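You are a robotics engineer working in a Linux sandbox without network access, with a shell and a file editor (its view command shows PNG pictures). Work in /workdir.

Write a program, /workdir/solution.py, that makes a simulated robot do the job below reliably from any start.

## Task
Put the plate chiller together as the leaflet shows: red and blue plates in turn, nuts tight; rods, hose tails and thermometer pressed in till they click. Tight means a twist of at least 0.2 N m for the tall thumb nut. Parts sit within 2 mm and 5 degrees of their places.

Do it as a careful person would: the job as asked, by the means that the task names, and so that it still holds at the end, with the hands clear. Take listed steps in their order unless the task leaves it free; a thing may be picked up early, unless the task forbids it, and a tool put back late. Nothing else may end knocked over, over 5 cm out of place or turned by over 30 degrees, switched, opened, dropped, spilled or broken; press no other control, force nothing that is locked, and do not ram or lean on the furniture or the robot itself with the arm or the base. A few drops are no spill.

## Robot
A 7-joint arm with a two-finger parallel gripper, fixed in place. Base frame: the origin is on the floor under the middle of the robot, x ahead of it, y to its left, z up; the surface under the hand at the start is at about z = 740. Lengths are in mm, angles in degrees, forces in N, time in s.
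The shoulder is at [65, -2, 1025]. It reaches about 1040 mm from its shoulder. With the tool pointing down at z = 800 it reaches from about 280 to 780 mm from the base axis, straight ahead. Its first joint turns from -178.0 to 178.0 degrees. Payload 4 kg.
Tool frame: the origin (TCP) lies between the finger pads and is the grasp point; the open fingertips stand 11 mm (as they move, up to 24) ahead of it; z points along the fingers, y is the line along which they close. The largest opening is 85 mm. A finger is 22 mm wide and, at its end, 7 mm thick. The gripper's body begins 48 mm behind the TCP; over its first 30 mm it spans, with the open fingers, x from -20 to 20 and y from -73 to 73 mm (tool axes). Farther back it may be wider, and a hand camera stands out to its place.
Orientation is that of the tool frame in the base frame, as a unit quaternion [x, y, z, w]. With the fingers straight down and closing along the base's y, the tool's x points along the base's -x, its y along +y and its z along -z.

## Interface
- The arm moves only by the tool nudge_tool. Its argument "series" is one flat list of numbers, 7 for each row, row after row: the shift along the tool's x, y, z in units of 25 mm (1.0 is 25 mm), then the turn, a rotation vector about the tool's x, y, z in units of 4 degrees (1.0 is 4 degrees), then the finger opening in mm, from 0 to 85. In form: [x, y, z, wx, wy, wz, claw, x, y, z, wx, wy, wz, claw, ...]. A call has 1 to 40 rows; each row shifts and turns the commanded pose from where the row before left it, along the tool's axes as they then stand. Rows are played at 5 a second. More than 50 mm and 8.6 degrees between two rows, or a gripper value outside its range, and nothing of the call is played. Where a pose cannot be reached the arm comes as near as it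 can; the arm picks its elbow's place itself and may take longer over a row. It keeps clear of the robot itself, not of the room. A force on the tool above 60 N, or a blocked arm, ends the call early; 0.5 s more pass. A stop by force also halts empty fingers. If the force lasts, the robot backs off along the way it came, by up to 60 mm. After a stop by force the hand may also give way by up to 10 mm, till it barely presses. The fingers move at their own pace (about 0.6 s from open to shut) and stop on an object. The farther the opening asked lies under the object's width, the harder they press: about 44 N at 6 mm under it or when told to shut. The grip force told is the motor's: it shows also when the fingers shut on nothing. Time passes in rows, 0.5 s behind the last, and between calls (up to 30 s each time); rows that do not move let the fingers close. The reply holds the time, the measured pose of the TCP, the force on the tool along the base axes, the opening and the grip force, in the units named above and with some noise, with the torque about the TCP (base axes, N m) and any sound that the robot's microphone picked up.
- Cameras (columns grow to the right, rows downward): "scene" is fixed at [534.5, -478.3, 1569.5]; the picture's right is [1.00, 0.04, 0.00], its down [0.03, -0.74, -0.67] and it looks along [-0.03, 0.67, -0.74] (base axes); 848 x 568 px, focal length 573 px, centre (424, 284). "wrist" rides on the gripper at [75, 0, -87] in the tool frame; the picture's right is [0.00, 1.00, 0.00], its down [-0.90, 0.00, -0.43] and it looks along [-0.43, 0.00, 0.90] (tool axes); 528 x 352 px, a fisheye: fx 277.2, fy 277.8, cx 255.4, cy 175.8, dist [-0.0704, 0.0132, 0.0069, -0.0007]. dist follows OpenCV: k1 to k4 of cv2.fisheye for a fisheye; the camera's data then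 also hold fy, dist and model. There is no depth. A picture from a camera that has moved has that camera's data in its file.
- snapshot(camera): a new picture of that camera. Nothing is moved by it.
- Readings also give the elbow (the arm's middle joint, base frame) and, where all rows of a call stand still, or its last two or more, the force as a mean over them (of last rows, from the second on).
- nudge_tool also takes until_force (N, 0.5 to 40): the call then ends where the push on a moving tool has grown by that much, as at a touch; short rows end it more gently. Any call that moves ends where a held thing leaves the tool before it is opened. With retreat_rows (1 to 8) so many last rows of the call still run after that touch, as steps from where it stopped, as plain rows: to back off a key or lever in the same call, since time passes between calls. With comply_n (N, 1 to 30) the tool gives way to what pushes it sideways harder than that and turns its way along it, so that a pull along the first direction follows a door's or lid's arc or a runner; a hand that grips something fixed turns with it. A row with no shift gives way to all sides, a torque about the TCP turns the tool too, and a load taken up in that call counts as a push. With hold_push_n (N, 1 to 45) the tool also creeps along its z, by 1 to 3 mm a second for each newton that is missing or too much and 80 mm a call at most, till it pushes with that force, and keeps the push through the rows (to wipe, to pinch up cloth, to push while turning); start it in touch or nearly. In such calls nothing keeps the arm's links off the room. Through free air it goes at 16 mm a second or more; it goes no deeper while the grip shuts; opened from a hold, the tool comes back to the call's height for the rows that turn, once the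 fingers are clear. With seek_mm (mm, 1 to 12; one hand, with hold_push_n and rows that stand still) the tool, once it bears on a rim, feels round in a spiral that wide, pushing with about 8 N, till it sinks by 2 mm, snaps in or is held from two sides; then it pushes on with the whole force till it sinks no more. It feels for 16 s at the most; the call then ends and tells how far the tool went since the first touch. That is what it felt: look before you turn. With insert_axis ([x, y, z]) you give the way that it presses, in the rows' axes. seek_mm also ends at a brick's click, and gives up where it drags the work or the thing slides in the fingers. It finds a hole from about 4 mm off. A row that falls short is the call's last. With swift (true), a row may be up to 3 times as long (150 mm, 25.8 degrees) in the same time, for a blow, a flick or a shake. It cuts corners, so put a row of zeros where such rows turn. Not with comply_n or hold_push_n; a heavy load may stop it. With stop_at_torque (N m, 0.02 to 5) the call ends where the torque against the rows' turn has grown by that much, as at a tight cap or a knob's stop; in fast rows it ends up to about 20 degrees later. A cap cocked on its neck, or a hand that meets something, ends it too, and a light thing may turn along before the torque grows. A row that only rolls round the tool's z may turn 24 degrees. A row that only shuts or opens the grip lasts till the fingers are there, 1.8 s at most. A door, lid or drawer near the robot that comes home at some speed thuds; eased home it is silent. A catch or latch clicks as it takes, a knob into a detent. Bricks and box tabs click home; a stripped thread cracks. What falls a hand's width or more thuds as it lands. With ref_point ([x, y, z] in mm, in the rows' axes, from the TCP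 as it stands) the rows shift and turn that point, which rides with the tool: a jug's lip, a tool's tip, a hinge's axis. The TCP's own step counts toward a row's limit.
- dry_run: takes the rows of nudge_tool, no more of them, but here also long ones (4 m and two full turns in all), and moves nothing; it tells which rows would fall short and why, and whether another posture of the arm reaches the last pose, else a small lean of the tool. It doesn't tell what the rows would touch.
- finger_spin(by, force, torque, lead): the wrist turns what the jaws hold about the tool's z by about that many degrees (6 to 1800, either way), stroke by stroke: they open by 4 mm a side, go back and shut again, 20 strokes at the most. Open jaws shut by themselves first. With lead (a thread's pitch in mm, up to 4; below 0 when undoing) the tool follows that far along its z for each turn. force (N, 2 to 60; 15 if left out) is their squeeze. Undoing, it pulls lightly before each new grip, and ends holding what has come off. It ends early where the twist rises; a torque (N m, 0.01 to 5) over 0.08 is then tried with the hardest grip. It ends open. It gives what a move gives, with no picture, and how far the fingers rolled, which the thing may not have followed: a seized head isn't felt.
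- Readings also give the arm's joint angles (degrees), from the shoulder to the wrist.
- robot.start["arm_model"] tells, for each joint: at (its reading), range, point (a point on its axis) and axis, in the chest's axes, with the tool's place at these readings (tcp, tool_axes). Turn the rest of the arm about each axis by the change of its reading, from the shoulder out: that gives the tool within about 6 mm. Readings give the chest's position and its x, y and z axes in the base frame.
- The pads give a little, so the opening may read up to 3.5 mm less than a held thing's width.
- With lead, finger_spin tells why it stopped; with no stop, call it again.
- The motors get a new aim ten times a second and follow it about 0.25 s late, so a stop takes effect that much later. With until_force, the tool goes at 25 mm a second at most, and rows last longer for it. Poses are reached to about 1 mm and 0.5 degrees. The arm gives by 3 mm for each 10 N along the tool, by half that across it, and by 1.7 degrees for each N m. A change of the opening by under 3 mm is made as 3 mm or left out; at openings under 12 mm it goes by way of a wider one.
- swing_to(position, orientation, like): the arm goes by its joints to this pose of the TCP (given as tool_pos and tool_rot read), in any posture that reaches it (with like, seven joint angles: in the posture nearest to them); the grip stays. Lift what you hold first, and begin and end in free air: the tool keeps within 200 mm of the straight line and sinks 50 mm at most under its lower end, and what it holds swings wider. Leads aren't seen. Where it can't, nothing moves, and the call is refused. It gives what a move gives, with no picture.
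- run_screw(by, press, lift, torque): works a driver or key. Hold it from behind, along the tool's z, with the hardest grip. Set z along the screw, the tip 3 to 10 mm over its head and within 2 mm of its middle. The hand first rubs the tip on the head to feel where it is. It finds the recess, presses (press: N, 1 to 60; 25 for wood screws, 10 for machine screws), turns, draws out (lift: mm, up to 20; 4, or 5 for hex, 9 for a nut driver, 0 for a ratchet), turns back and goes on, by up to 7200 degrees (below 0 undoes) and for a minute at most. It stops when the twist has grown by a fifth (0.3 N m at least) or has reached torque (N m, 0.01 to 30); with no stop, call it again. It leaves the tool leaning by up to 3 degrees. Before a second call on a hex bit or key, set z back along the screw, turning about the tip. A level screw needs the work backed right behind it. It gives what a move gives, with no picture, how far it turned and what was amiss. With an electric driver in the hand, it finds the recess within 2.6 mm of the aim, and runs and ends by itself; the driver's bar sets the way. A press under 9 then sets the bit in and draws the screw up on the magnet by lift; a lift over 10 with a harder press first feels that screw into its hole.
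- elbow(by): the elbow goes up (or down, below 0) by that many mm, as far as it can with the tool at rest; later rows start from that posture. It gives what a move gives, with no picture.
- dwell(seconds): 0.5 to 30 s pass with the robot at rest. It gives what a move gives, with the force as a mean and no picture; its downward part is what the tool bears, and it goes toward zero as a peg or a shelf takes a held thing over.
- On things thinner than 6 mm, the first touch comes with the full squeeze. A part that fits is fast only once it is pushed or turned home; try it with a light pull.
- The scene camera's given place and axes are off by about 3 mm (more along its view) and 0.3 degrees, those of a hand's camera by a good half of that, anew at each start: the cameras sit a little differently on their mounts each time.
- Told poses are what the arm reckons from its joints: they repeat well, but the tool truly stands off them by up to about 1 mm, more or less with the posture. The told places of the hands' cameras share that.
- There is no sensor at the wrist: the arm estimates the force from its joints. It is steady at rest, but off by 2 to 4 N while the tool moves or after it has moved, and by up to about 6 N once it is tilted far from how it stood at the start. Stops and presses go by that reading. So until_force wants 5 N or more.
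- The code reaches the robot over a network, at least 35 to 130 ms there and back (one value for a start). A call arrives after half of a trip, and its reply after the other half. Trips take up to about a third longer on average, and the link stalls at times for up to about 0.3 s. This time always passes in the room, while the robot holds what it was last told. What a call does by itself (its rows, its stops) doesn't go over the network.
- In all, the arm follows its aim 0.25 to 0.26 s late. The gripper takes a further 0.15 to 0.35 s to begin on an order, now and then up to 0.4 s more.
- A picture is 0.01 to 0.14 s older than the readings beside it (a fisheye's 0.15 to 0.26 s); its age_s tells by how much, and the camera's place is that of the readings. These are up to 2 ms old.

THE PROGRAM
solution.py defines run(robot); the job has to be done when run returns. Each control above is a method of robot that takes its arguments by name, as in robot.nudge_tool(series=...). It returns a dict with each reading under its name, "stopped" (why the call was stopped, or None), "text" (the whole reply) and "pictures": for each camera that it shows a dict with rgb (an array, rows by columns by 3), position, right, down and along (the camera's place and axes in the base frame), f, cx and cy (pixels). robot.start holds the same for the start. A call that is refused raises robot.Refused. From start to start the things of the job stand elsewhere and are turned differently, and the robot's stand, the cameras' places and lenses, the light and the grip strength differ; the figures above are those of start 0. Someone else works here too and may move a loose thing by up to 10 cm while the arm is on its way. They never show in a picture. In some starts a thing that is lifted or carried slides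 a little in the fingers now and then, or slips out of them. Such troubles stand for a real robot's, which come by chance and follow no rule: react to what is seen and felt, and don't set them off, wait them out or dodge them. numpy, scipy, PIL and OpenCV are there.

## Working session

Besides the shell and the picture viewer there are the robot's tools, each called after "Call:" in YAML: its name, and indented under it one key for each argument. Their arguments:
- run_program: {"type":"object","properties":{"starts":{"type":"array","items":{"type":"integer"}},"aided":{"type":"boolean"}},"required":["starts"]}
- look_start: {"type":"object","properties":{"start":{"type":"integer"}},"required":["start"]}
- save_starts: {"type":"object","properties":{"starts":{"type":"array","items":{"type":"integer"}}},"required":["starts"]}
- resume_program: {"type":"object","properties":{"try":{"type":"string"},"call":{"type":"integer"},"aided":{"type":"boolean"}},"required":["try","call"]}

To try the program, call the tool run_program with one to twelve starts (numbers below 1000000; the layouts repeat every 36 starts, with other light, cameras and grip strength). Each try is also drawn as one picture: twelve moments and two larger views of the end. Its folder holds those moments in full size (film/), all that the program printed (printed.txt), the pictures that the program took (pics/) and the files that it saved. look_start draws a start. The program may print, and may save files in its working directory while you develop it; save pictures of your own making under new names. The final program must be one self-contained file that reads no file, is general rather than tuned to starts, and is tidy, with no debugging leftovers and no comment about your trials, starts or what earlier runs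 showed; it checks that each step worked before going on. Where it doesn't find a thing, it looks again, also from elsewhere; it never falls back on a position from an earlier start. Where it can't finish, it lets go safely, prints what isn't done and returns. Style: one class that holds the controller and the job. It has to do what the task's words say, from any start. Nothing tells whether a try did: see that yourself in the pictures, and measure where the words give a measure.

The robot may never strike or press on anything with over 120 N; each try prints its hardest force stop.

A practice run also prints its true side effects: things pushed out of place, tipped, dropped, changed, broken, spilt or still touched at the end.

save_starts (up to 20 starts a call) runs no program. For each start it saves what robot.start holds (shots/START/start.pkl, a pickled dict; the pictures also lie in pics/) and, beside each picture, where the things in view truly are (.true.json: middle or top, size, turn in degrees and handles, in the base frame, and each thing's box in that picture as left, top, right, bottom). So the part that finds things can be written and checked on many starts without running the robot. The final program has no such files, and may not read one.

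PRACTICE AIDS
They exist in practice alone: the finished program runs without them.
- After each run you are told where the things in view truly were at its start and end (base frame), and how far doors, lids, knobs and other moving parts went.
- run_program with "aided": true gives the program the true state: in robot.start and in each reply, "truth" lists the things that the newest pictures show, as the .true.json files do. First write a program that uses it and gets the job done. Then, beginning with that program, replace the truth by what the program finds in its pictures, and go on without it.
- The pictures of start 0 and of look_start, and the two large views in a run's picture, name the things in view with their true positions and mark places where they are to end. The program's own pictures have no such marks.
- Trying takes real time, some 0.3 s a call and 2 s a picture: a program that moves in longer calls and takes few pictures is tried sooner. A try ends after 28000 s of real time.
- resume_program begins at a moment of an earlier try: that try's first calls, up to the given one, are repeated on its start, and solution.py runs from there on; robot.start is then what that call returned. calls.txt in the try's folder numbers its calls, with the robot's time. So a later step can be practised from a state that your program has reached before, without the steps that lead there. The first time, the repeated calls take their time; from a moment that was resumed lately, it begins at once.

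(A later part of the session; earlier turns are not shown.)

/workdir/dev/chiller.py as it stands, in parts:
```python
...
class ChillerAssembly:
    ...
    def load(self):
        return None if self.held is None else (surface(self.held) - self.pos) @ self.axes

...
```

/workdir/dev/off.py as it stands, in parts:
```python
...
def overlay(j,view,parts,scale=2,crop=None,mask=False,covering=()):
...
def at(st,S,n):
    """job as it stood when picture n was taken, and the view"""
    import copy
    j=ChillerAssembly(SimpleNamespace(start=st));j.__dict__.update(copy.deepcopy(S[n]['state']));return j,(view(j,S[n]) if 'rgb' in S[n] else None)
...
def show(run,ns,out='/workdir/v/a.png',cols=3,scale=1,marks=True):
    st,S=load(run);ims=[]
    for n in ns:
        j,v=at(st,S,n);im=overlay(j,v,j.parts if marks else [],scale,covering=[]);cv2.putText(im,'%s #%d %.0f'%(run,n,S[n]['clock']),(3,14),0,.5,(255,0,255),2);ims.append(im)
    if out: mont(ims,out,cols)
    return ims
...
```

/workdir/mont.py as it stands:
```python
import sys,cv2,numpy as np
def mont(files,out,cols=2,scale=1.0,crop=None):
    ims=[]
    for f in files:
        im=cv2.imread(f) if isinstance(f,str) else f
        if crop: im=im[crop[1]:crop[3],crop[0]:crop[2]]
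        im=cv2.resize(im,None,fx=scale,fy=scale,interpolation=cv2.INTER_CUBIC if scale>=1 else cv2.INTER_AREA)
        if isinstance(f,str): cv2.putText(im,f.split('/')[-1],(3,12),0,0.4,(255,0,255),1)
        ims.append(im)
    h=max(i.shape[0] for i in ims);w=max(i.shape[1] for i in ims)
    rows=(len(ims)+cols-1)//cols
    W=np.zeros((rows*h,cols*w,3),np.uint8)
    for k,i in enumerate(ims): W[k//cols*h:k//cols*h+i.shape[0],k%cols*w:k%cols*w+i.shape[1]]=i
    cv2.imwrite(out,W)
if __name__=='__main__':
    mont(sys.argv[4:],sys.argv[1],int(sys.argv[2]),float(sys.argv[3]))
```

```bash
cd /workdir; ls runs/015_start3; cat runs/015_start3/log.txt | head -150 | cut -c1-170
```

```text
calls.txt
film
film.png
log.txt
pics
printed.txt
shots.pk
solution.py
   6.8   swing: [78.  21.6  0.2 82.2 -0.2 48.3  0.4]
   8.0   travel: [ 185.4  592.  1067. ] e[-0.3  0.1 -0.1] j[ 0. -0.  0.]
  11.5   travel: [ 420.7  485.7 1066.8] e[-0.5  0.3 -0.3] j[ 6. -4.  4.]
  15.1   travel: [ 590.4  290.1 1067.2] e[-0.4 -0.2  0.1] j[14. -8.  6.]
  18.6   travel: [ 662.7   42.3 1067. ] e[-0.8  0.1 -0.1] j[ 22. -14.  10.]
  22.1   travel: [ 404.    86.4 1042.9] e[-1.2  0.3 -0.2] j[15.  2. -2.]
  25.4   travel: [ 327.8  234.1 1042.6] e[-0.7  0.6 -0.5] j[ 1.  1. -1.]
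  28.6   travel: [ 192.4  330.7 1042.2] e[-0.8  0.7 -0.9] j[-13.  -2.   2.]
  37.6    travel: [396.  279.6 859.5] e[-0.7 -0.4 -1. ] j[ 15. -10. -84.]
  43.2    travel: [404.4 256.4 922.5] e[-0.1 -0.1 -1.1] j[-8.  4. -4.]
  48.7    travel: [423.7 242.2 859.7] e[-1.  -0.2 -0.8] j[-28.  21.  74.]
  72.8    swing: [ 31.9  26.8  -2.2 100.4   1.4  53.1  92.2]
  77.1   travel: [  59.3  605.3 1066.7] e[-0.6  0.2 -0.4] j[ 0.  0. -0.]
  80.7   travel: [ 311.6  549.7 1067.2] e[-0.8 -0.2  0.1] j[ 8. -5.  4.]
  84.2   travel: [ 518.1  393.6 1067. ] e[-0.8 -0.7 -0.1] j[ 16. -10.   7.]
  87.7   travel: [ 640.2  166.7 1066.6] e[-1.4 -0.1 -0.5] j[ 25. -15.  12.]
  91.2   travel: [ 377.8  156.4 1042.1] e[-1.9  0.4 -1. ] j[17.  3. -3.]
  94.3   travel: [ 272.9  284.9 1042.5] e[-1.2  0.7 -0.6] j[ 3.  1. -1.]
  97.6   travel: [ 120.8  351.1 1041.4] e[-0.9  0.6 -1.7] j[-12.  -1.   2.]
 109.1   travel: [ 305.6  553.7 1065.5] e[-0.4  0.9 -1.6] j[-1.  1. -0.]
 112.6   travel: [ 513.6  400.1 1066.5] e[-0.7  0.5 -0.6] j[ 8. -5.  4.]
 116.1   travel: [ 638.5  174.5 1066.2] e[-1.1  1.  -0.9] j[15. -9.  7.]
 119.9   travel: [ 658.   -83.1 1067.1] e[-1.1  1.1  0. ] j[ 24. -14.  10.]
 123.4   travel: [ 414.2   14.1 1043.1] e[-1.3  1.7 -0. ] j[17.  3. -3.]
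 126.6   travel: [ 369.8  174.2 1041.5] e[-1.3  1.7 -1.6] j[ 3.  1. -1.]
 129.9   travel: [ 258.7  296.4 1040.7] e[-0.2  1.4 -2.4] j[-11.  -1.   2.]
 130.9  survey: mount [-0.11, 0.68, 3.05, -0.11, 0.04, -0.01] cpu 46
      leaflet [670.  421.1 740. ] y-48.2 t28.7 m0.46
      pressure plate [408.8 259.9 740. ] y133.7 t0.0 m0.65
      base [555.6 296.6 740. ] y135.1 t0.0 m0.66
      block [574.2  49.2 740. ] y-44.7 t0.0 m0.33
      red gasket plate [311.9 482.1 754. ] y131.6 t0.0 m0.66
      red gasket plate [183.8 367.7 754. ] y131.7 t0.0 m0.67
      red gasket plate [247.7 424.7 754. ] y131.7 t0.0 m0.66
      red gasket plate [375.9 539.2 754. ] y131.6 t0.0 m0.62
      blue gasket plate [651.2 -93.  754. ] y135.6 t0.0 m0.62
      blue gasket plate [711.3 -31.8 754. ] y135.8 t0.0 m0.68
      blue gasket plate [831.9  91.2 754. ] y135.6 t0.0 m0.66
      blue gasket plate [771.6  29.7 754. ] y135.5 t0.0 m0.56
      guide rod [641.5  22.4 754. ] y-44.7 t0.0 m0.26
      red hose tail [297.8 230.  749. ] y-143.1 t90.0 m0.44
      red hose tail [386.  109.6 749. ] y-22.0 t90.0 m0.46
      blue hose tail [714.4 241.5 749. ] y-9.0 t90.0 m0.46
      blue hose tail [481.8 151.5 749. ] y40.5 t90.0 m0.45
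      thumb nut [647.8 375.9 740. ] y0.0 t0.0 m0.70
      thumb nut [711.6 269.4 740. ] y0.0 t0.0 m0.57
      thumb nut [443.7 578.1 740. ] y0.0 t0.0 m0.55
      thumb nut [920.6   7.3 740. ] y0.0 t0.0 m0.53
      red rack [279.9 453.4 740. ] y131.6 t0.0 m0.00
      blue rack [741.5  -0.9 740. ] y135.6 t0.0 m0.00
 130.9  install ('rod', None)
 130.9    take guide rod [641.5  22.4 754. ] y-44.7 t0.0 m0.26 lean 0 open 24 cost 0.0
 149.4     travel: [641.8  24.1 887.5] e[0.3 1.7 0.2] j[12. -9.  4.]
 151.7     feel: short -0.2 at [641.2  23.3 865.1] e[-0.3  0.9 -0.2] ()
 152.8     confirm: #24 False guide rod [641.5  22.4 754. ] y-44.7 t0.0 m0.07
 152.8     !! take the guide rod is not where it was [641.2  23.5 865. ] [  9.2  45.8  13.4  72.  -10.6  63.    5.6]
 153.7    search guide rod [641.5  22.4 754. ] y-44.7 t0.0 m0.07
 157.0      travel: [634.4  30.5 929.1] e[0.4 1.2 0.2] j[ 24. -17. -34.]
 162.5      travel: [634.7  15.8 928.6] e[ 0.1  0.9 -0.3] j[ 3. -2. 47.]
 163.6    search: #26 guide rod [514.4 148.7 754. ] y-44.3 t0.0 m0.46
 163.6    take guide rod [514.4 148.7 754. ] y-44.3 t0.0 m0.46 lean 0 open 24 cost 0.0
 167.1     travel: [514.5 149.5 886.7] e[ 0.1  0.8 -0.6] j[10. -6.  3.]
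 168.6     feel: short -1.1 at [514.6 149.8 864.2] e[ 0.2  1.1 -1.1] ()
 169.7     confirm: #27 True guide rod [514.7 146.7 754. ] y-44.3 t0.0 m0.46
 172.9     feel: short -0.9 at [514.9 147.2 816.4] e[ 0.2  0.5 -0.9] ()
 175.2    take: open 8.1 F32 at [-0.5 -0.  62.5]
 177.7     travel: [615.5 237.8 834.8] e[ 0.2  0.4 -0.7] j[ 7. -6.  6.]
 178.7      confirm: #28 True base [554.6 296.  740. ] y135.1 t0.0 m0.65
 181.8           > [606.4 244.5 817.3] F [-1.4, -0.4, 1.8] g 8.1 ['stopped in row 7: touch']
 181.8      feel: short 7.4 at [606.4 244.5 817.3] e[0.6 0.3 7.4] (6.0, 4.0)
 182.6     feel_hold: at [-0.5  0.  62.3]
 184.3    line_up: miss [ -0.2  -0.3 -15.3]
 186.1    feel: short 3.7 at [614.6 236.4 807.5] e[ 0.3 -0.2  3.7] (7.0, 3.0)
 187.4         > [614.5 236.1 806.6] F [-4.4, -3.2, 15.9] g 8.1 ['heard: snap']
 187.4    feel: short 9.8 at [614.5 236.1 806.6] e[ 0.2 -0.5  9.8] (22.0, 2.0)
 191.9  install: done cpu 47 wall 378
 191.9  install ('rod', None)
 198.1    travel: [ 102.5  604.1 1068.4] e[0.4 0.5 1.3] j[-11.   6.  -5.]
 201.6    travel: [ 349.6  531.5 1067.3] e[-0.6  0.6  0.2] j[-4.  2. -1.]
 205.1    travel: [ 545.   361.9 1066.5] e[-0.3  0.6 -0.6] j[ 6. -4.  3.]
 208.6    travel: [ 651.7  127.4 1067. ] e[-0.1  1.6 -0.1] j[13. -8.  6.]
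 212.3    travel: [ 389.8  133.9 1043.2] e[-0.1  0.6  0.1] j[ 6.  1. -1.]
 215.5    travel: [ 293.6  268.9 1043.7] e[0.2 0.3 0.6] j[-8. -0.  1.]
 218.8    travel: [ 146.1  345.4 1043.1] e[ 0.1  0.1 -0. ] j[-21.  -3.   4.]
 219.8    take guide rod [608.7  54.7 754. ] y-44.3 t0.0 m0.59 lean 0 open 24 cost 0.1
 228.3     travel: [609.3  55.9 886.9] e[ 0.6  1.2 -0.4] j[10. -7.  0.]
 229.8     feel: short 0.0 at [609.3  55.2 865.3] e[0.6 0.5 0. ] ()
 230.9     confirm: #36 True guide rod [608.6  54.4 754. ] y-44.3 t0.0 m0.42
 234.1     feel: short 0.4 at [609.5  54.8 817.7] e[0.9 0.4 0.4] ()
 236.4    take: open 7.5 F0 at [-1.  -0.  63.6]
 240.1     travel: [496.3 355.7 835.3] e[ 0.4 -0.2 -1.3] j[ 1. -1.  2.]
 241.1      confirm: #37 True base [555.3 295.8 740. ] y135.1 t0.0 m0.61
 244.1           > [504.1 347.9 822.1] F [-1.1, 0.1, 2.0] g 7.5 ['stopped in row 6: touch']
 244.1      feel: short 10.6 at [504.1 347.9 822.1] e[ 0.1  0.3 10.6] (6.0, 4.0)
 244.8     feel_hold: at [-1.  -0.  67.1]
 246.5    line_up: miss [  0.6   0.1 -15.5]
 248.4         > [495.9 355.3 812.2] F [0.2, -0.7, 1.7] g 7.5 ['stopped in row 6: touch']
 248.4    feel: short 3.6 at [495.9 355.3 812.2] e[ 0.1 -0.6  3.6] (7.0, 3.0)
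 250.2         > [496.4 355.4 811.2] F [-4.9, -6.5, 19.1] g 7.5 ['heard: snap']
 250.2    feel: short 9.6 at [496.4 355.4 811.2] e[ 0.6 -0.5  9.6] (22.0, 2.0)
 254.8  install: done cpu 51 wall 504
 254.8  install ('tail', None)
 254.8    plan_turn: to [438.5 377.7 766. ] lean 0 width 18 cpu 53
 254.8    take red hose tail [297.8 230.  749. ] y-143.1 t90.0 m0.44 lean 0 open 34 cost 0.2
 260.0     travel: [281.  217.5 816.5] e[0.  0.1 0.3] j[-1.  0. -7.]
 261.5     feel: short 0.7 at [280.7 217.2 794.9] e[-0.3 -0.2  0.7] ()
 262.6     confirm: #38 True red hose tail [298.4 229.7 749. ] y-143.5 t90.0 m0.51
 265.1     feel: short 0.6 at [281.7 217.4 766.6] e[0.2 0.2 0.6] ()
 267.4    take: open 18.0 F33 at [20.7  0.  17.4]
 270.0    travel: [438.9 377.7 790.1] e[ 0.4 -0.   0.1] j[-0.  0. -8.]
 272.6         > [438.7 378.2 766.1] F [-1.1, -0.2, 1.3] g 18.0 ['stopped in row 9: touch']
 272.6    feel: short 3.1 at [438.7 378.2 766.1] e[0.2 0.5 3.1] (5.0, 3.0)
 275.9    plan_turn: to [548.2 439.9 767.1] lean 55 width 18 cpu 56
 275.9    take red hose tail [386.  109.6 749. ] y-22.0 t90.0 m0.46 lean 35 open 34 cost 5.1
 282.0     travel: [441.9  87.4 815.3] e[0.2 0.2 0.4] j[  9. -19. -12.]
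 283.5     feel: short 0.5 at [430.1  92.2 797.5] e[0.1 0.3 0.7] ()
 284.6     confirm: #39 True red hose tail [386.3 110.2 749. ] y-23.0 t90.0 m0.38
 287.5     feel: short 0.3 at [411.3 100.6 768.6] e[0.  1.  0.7] ()
 289.8    take: open 18.0 F32 at [-10.6  -0.   31.5]
 295.1    travel: [548.6 440.3 790. ] e[ 0.4  0.4 -1.1] j[  40.   10. -110.]
 297.9         > [548.7 440.8 767.2] F [-0.4, -0.6, 0.9] g 18.0 ['stopped in row 9: touch']
 297.9    feel: short 3.1 at [548.7 440.8 767.2] e[0.5 0.9 3.1] (5.0, 3.0)
 301.4    take red hose tail [560.8 425.4 740. ] y114.5 t0.0 m0.38 lean 0 open 29 cost 0.0
 305.6      swing: [  65.4   77.7    4.7   18.9   45.8  107.1 -110.9]
 311.6     travel: [560.7 424.9 849.6] e[-0.1 -0.5  0.3] j[-35.  32. -15.]
 313.1     feel: short 0.1 at [560.9 425.  827.4] e[ 0.1 -0.4  0.1] ()
 314.2     confirm: #40 True red hose tail [560.1 425.4 740. ] y114.5 t0.0 m0.40
 316.8     feel: short -0.4 at [560.4 425.  792.9] e[ 0.3 -0.4 -0.4] ()
 319.1    take: open 13.9 F33 at [ 0.1  0.  52.9]
 322.7      swing: [40.2 55.4 -0.2 44.5  0.3 80.  -0.6]
 325.3          > [353.9 295.9 856.9] F [-0.5, 1.4, 2.2] g 0.0 ['stopped in row 11: the held thing left the tool']
 325.3       !! send the red hose tail slipped out of the fingers [353.9 295.9 856.9] [ 41.7  28.8  -4.4 107.7   2.8  43.7   0.6]
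 327.6    search red hose tail [353.9 296.1 804. ] y123.6 t0.2 m0.40
 330.8      travel: [344.  296.4 929. ] e[0.3 0.4 0.1] j[  7.  -3. -43.]
 336.3      travel: [354.2 286.3 929.4] e[0.3 0.5 0.5] j[-14.   7.  39.]
 337.3    search: #42 red hose tail [391.7 423.7 749. ] y-138.0 t90.0 m0.54
 337.3    plan_turn: to [641.  155.2 762.5] lean 0 width 51 cpu 67
 337.3    take blue hose tail [481.8 151.5 749. ] y40.5 t90.0 m0.45 lean 0 open 67 cost 6.2
 354.4     travel: [496.6 173.8 814.3] e[ 0.6 -0.4  1.6] j[ 21. -19. -54.]
 355.9     feel: short 0.7 at [495.9 173.5 791.4] e[-0.1 -0.7  0.7] ()
 357.0     confirm: #43 True blue hose tail [480.2 153.7 749. ] y39.4 t90.0 m0.45
 359.4     feel: short 0.9 at [494.3 175.7 763.4] e[-0.5 -0.3  0.9] ()
 362.5    take: open 49.9 F34 at [ 8.2 25.5 14.8]
 366.9    travel: [641.1 155.  787.8] e[ 0.1 -0.2  1.3] j[  42.  -40. -129.]
 369.5         > [641.2 154.9 764. ] F [-0.9, 0.6, 2.8] g 49.9 ['stopped in row 9: touch']
 369.5    feel: short 4.5 at [641.2 154.9 764. ] e[ 0.2 -0.3  4.5] (5.0, 3.0)
 372.7    plan_turn: to [490.2 444.1 762.5] lean 0 width 51 cpu 70
 372.7    take red hose tail [391.7 423.7 749. ] y-138.0 t90.0 m0.54 lean 0 open 67 cost 9.2
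 379.7      swing: [  14.9   46.6    0.3   62.8   -0.2   70.8 -154.3]
 391.0     travel: [378.2 400.8 812.2] e[ 0.2  0.1 -0.5] j[-59.  53.  40.]
```

```bash
cd /workdir; cat > /tmp/a.py <<'E'
import sys; sys.path.insert(0,'/workdir/dev')
from off import *
show('015_start3',range(0,9),cols=3,marks=False)
E
python3 /tmp/a.py
```

```text
(no output)
```

View /workdir/v/a.png

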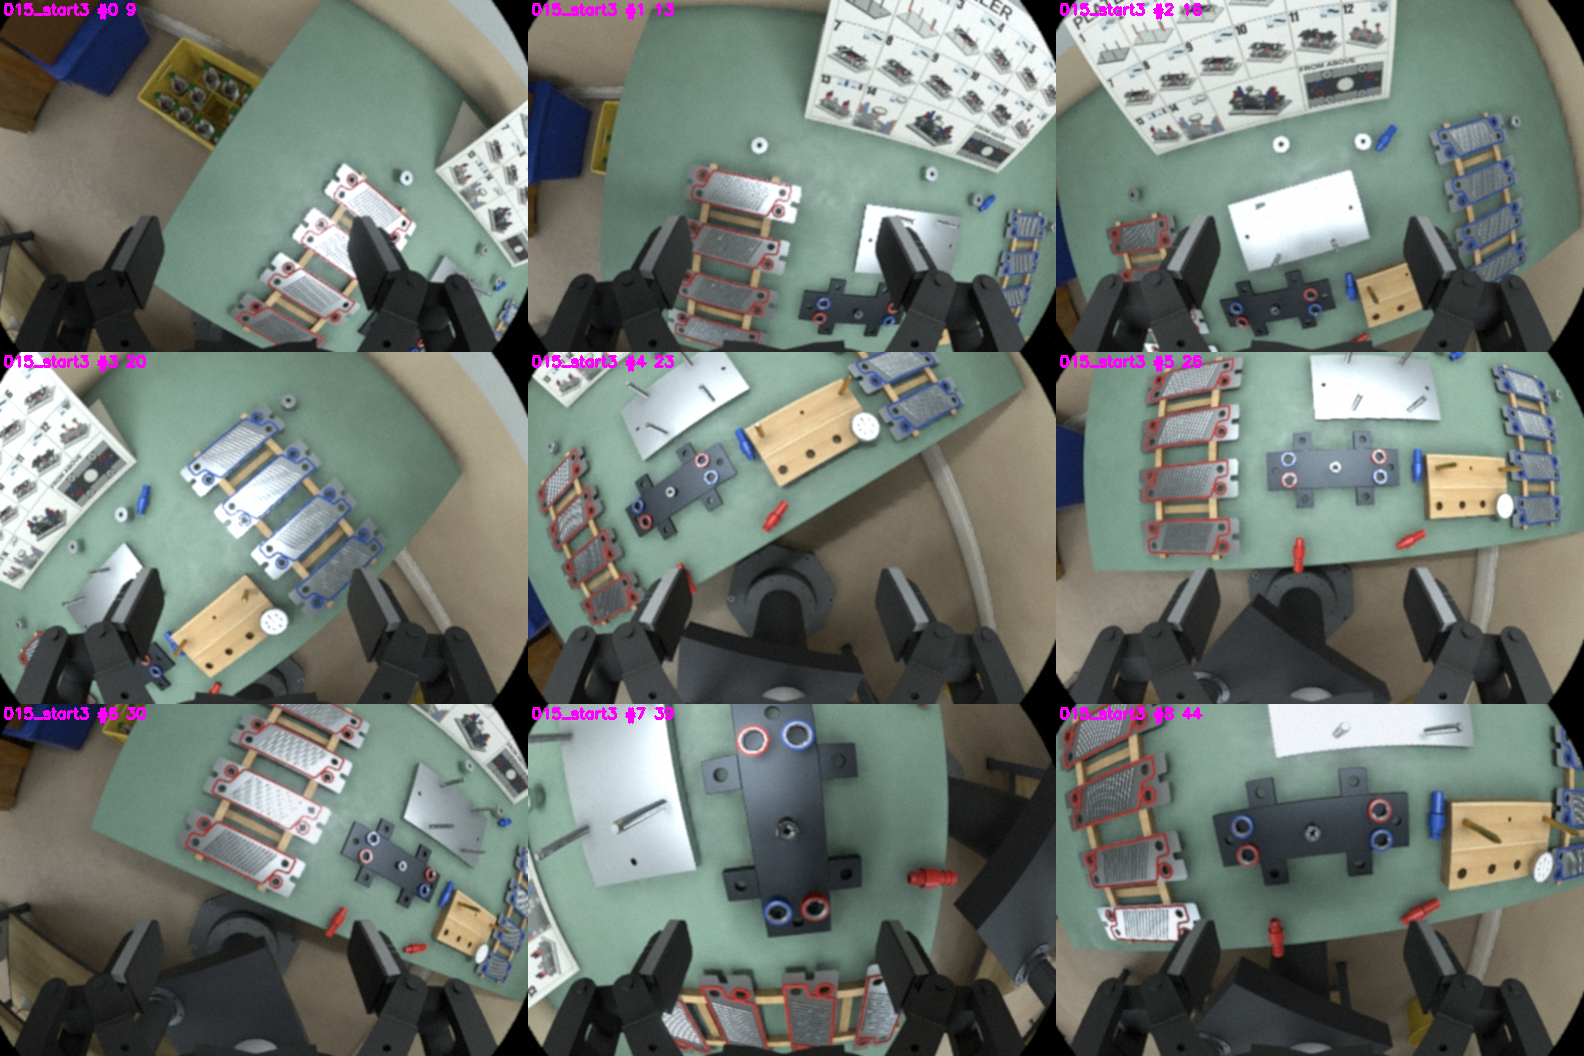

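```bash
cd /workdir; ls shots; cat > /tmp/a.py <<'E'
import json,glob,numpy as np
for s in range(36):
    try: T=json.load(open(glob.glob(f'/workdir/shots/{s}/pics/*scene*.true.json')[0]))
    except Exception as e: print(s,'none');continue
    T=T if isinstance(T,list) else T.get('things',T)
    if s==3: print(json.dumps(T)[:3000])
E
python3 /tmp/a.py; ls shots/3 shots/3/pics
```

```text
0
1
10
11
12
13
14
15
16
17
18
19
2
20
21
22
23
24
25
26
27
28
29
3
30
31
32
33
34
35
4
5
6
7
8
9
[{"name": "chiller base", "centre": [556.0, 295.0, 782.0], "size": [200.0, 112.0, 83.0], "yaw": -45.0, "tilt": 0, "foot_top_z": [740.0, 823.0], "box": [367, 222, 494, 328]}, {"name": "red gasket plate", "centre": [184.0, 366.0, 756.0], "size": [182.0, 56.0, 4.0], "yaw": -48.0, "tilt": 0, "foot_top_z": [754.0, 758.0], "box": [183, 220, 263, 286]}, {"name": "red gasket plate", "centre": [248.0, 424.0, 756.0], "size": [182.0, 56.0, 4.0], "yaw": -48.0, "tilt": 0, "foot_top_z": [754.0, 758.0], "box": [223, 199, 302, 261]}, {"name": "red gasket plate", "centre": [312.0, 481.0, 756.0], "size": [182.0, 56.0, 4.0], "yaw": -48.0, "tilt": 0, "foot_top_z": [754.0, 758.0], "box": [260, 179, 339, 238]}, {"name": "red gasket plate", "centre": [376.0, 538.0, 756.0], "size": [182.0, 56.0, 4.0], "yaw": -48.0, "tilt": 0, "foot_top_z": [754.0, 758.0], "box": [295, 161, 373, 216]}, {"name": "blue gasket plate", "centre": [651.0, -94.0, 756.0], "size": [182.0, 56.0, 4.0], "yaw": -44.0, "tilt": 0, "foot_top_z": [754.0, 758.0], "box": [449, 430, 576, 540]}, {"name": "blue gasket plate", "centre": [711.0, -33.0, 756.0], "size": [182.0, 56.0, 4.0], "yaw": -44.0, "tilt": 0, "foot_top_z": [754.0, 758.0], "box": [487, 393, 610, 493]}, {"name": "blue gasket plate", "centre": [771.0, 29.0, 756.0], "size": [182.0, 56.0,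 4.0], "yaw": -44.0, "tilt": 0, "foot_top_z": [754.0, 758.0], "box": [522, 358, 642, 451]}, {"name": "blue gasket plate", "centre": [832.0, 90.0, 756.0], "size": [182.0, 56.0, 4.0], "yaw": -44.0, "tilt": 0, "foot_top_z": [754.0, 758.0], "box": [554, 327, 671, 412]}, {"name": "black pressure plate", "centre": [409.0, 259.0, 754.0], "size": [194.0, 110.0, 28.0], "yaw": -46.0, "tilt": 0, "foot_top_z": [740.0, 768.0], "box": [296, 258, 396, 339]}, {"name": "brass guide rod", "centre": [516.0, 146.0, 791.0], "size": [8.0, 8.0, 75.0], "yaw": -45.0, "tilt": 0, "foot_top_z": [754.0, 829.0], "box": [405, 314, 411, 343]}, {"name": "brass guide rod", "centre": [610.0, 53.0, 791.0], "size": [8.0, 8.0, 75.0], "yaw": -45.0, "tilt": 0, "foot_top_z": [754.0, 829.0], "box": [469, 363, 476, 391]}, {"name": "tall thumb nut", "centre": [647.0, 374.0, 753.0], "size": [26.0, 25.0, 27.0], "yaw": -39.0, "tilt": 0, "foot_top_z": [740.0, 767.0], "box": [470, 233, 485, 251]}, {"name": "tall thumb nut", "centre": [444.0, 577.0, 753.0], "size": [26.0, 25.0, 27.0], "yaw": -52.0, "tilt": 0, "foot_top_z": [740.0, 767.0], "box": [361, 165, 374, 182]}, {"name": "tall thumb nut", "centre": [920.0, 6.0, 753.0], "size": [26.0, 25.0, 27.0], "yaw": 58.0, "tilt": 0, "foot_top_z": [740.0, 767.0], "box": [674, 400, 694, 422]}, {"name": "tall thumb nut", "centre": [711.0, 268.0, 753.0], "size": [26.0, 25.0, 27.0], "yaw": -98.0, "tilt": 0, "foot_top_z": [740.0, 767.0], "box": [512, 274, 528, 293]}]
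shots/3:
pics
start.pkl

shots/3/pics:
000_scene.json
000_scene.png
000_scene.true.json
000_wrist.json
000_wrist.png
000_wrist.true.json
```

```bash
cd /workdir; cat > /tmp/a.py <<'E'
import sys; sys.path.insert(0,'/workdir/dev')
from off import *
st,S=load('015_start3');print(len(S))
ims=[]
for n in (3,4,5,8,25,26,36,len(S)-2):
    j,v=at(st,S,n)
    ims.append(overlay(j,v,[],4,crop=(np.array([580,10,765.]),(400,400))))
mont(ims,'/workdir/v/a.png',4)
E
python3 /tmp/a.py
```

```text
118
```

View /workdir/v/a.png

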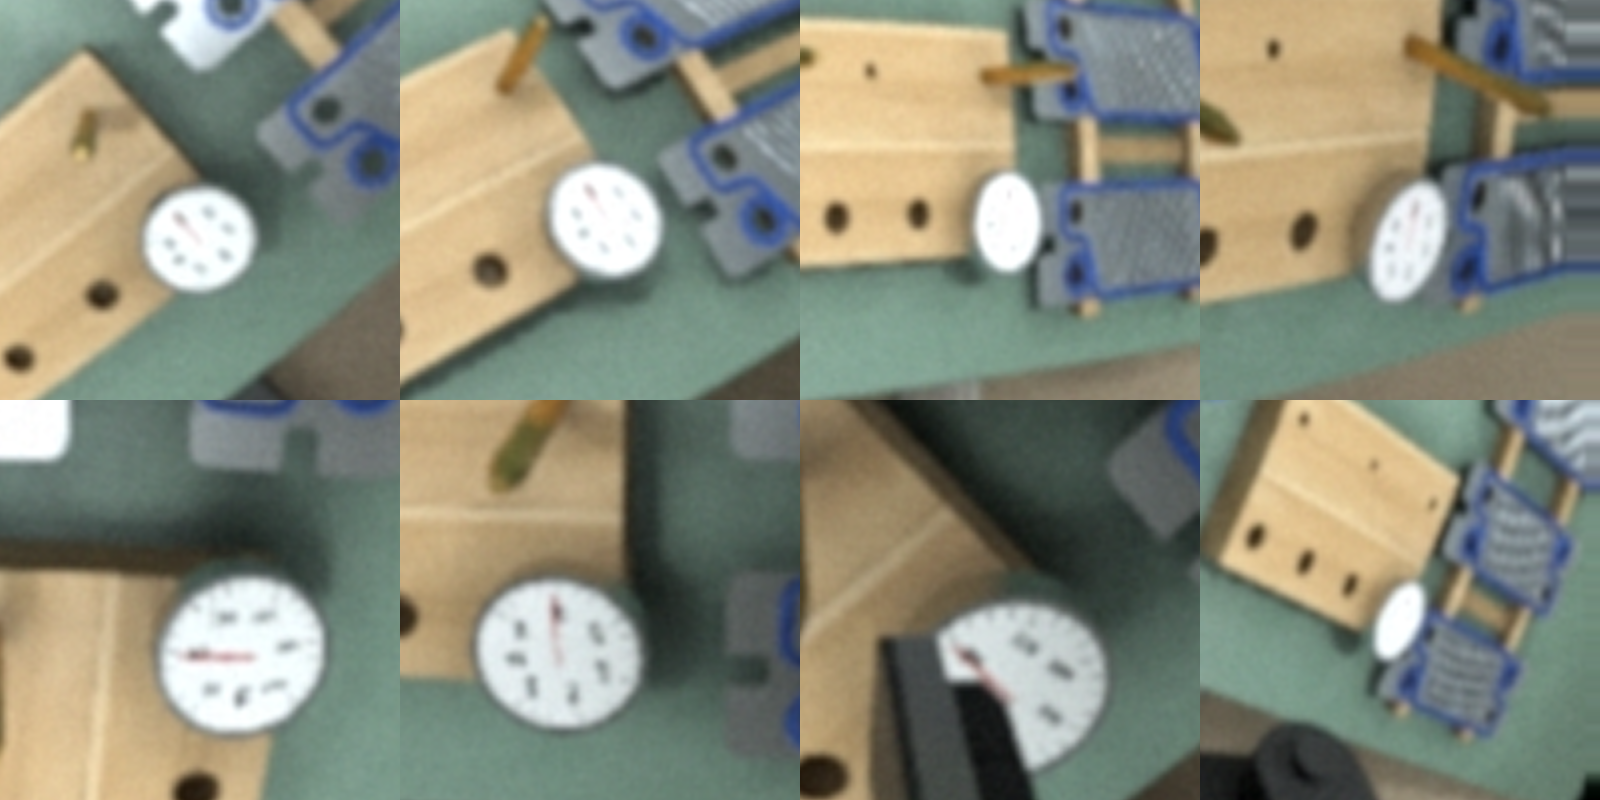

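```bash
cd /workdir; cat > /tmp/a.py <<'E'
import json,glob,numpy as np,cv2,pickle,sys
sys.path.insert(0,'/workdir');from mont import mont
ims=[]
for s in range(36):
    T=json.load(open(f'/workdir/shots/{s}/pics/000_scene.true.json'))
    st=pickle.load(open(f'/workdir/shots/{s}/start.pkl','rb'));v=st['pictures']['scene']
    rods=[np.array(t['centre']) for t in T if 'rod' in t['name']]
    c=np.mean(rods,0);c[2]=765
    # rectified top view
    x,y=np.meshgrid(np.arange(-130,130,1.0),np.arange(130,-130,-1.0))
    P=np.stack([x+c[0],y+c[1],np.full_like(x,768)],-1)
    q=(P-v['position'])@np.array([v['right'],v['down'],v['along']]).T
    px=np.float32(q[...,:2]*v['f']/q[...,2:]+[v['cx'],v['cy']])
    im=cv2.remap(v['rgb'][...,::-1].copy(),px,None,cv2.INTER_CUBIC);cv2.putText(im,str(s),(3,16),0,.6,(255,0,255),2);ims.append(im)
mont(ims,'/workdir/v/a.png',6)
E
python3 /tmp/a.py
```

```text
Traceback (most recent call last):
  File "/tmp/a.py", line 7, in <module>
    rods=[np.array(t['centre']) for t in T if 'rod' in t['name']]
                                                       ~^^^^^^^^
TypeError: string indices must be integers, not 'str'
```

View /workdir/v/a.png

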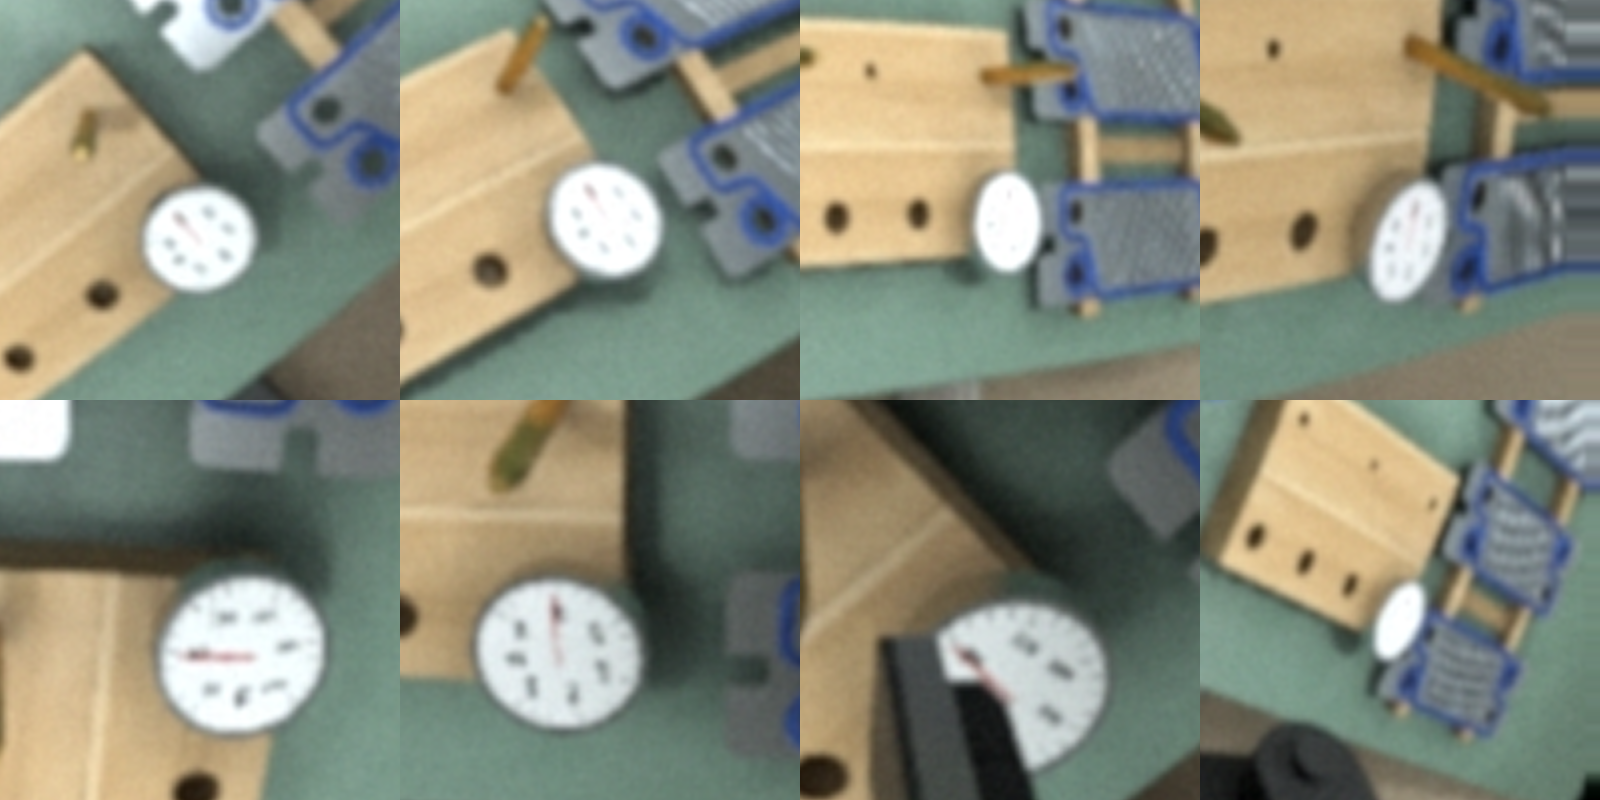

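```bash
cd /workdir; sed -i "s|    st=pickle.load(open(f'/workdir/shots/{s}/start.pkl'|    T=T if isinstance(T,list) else T['things']\n&|" /tmp/a.py; python3 /tmp/a.py && echo ok
```

```text
ok
```

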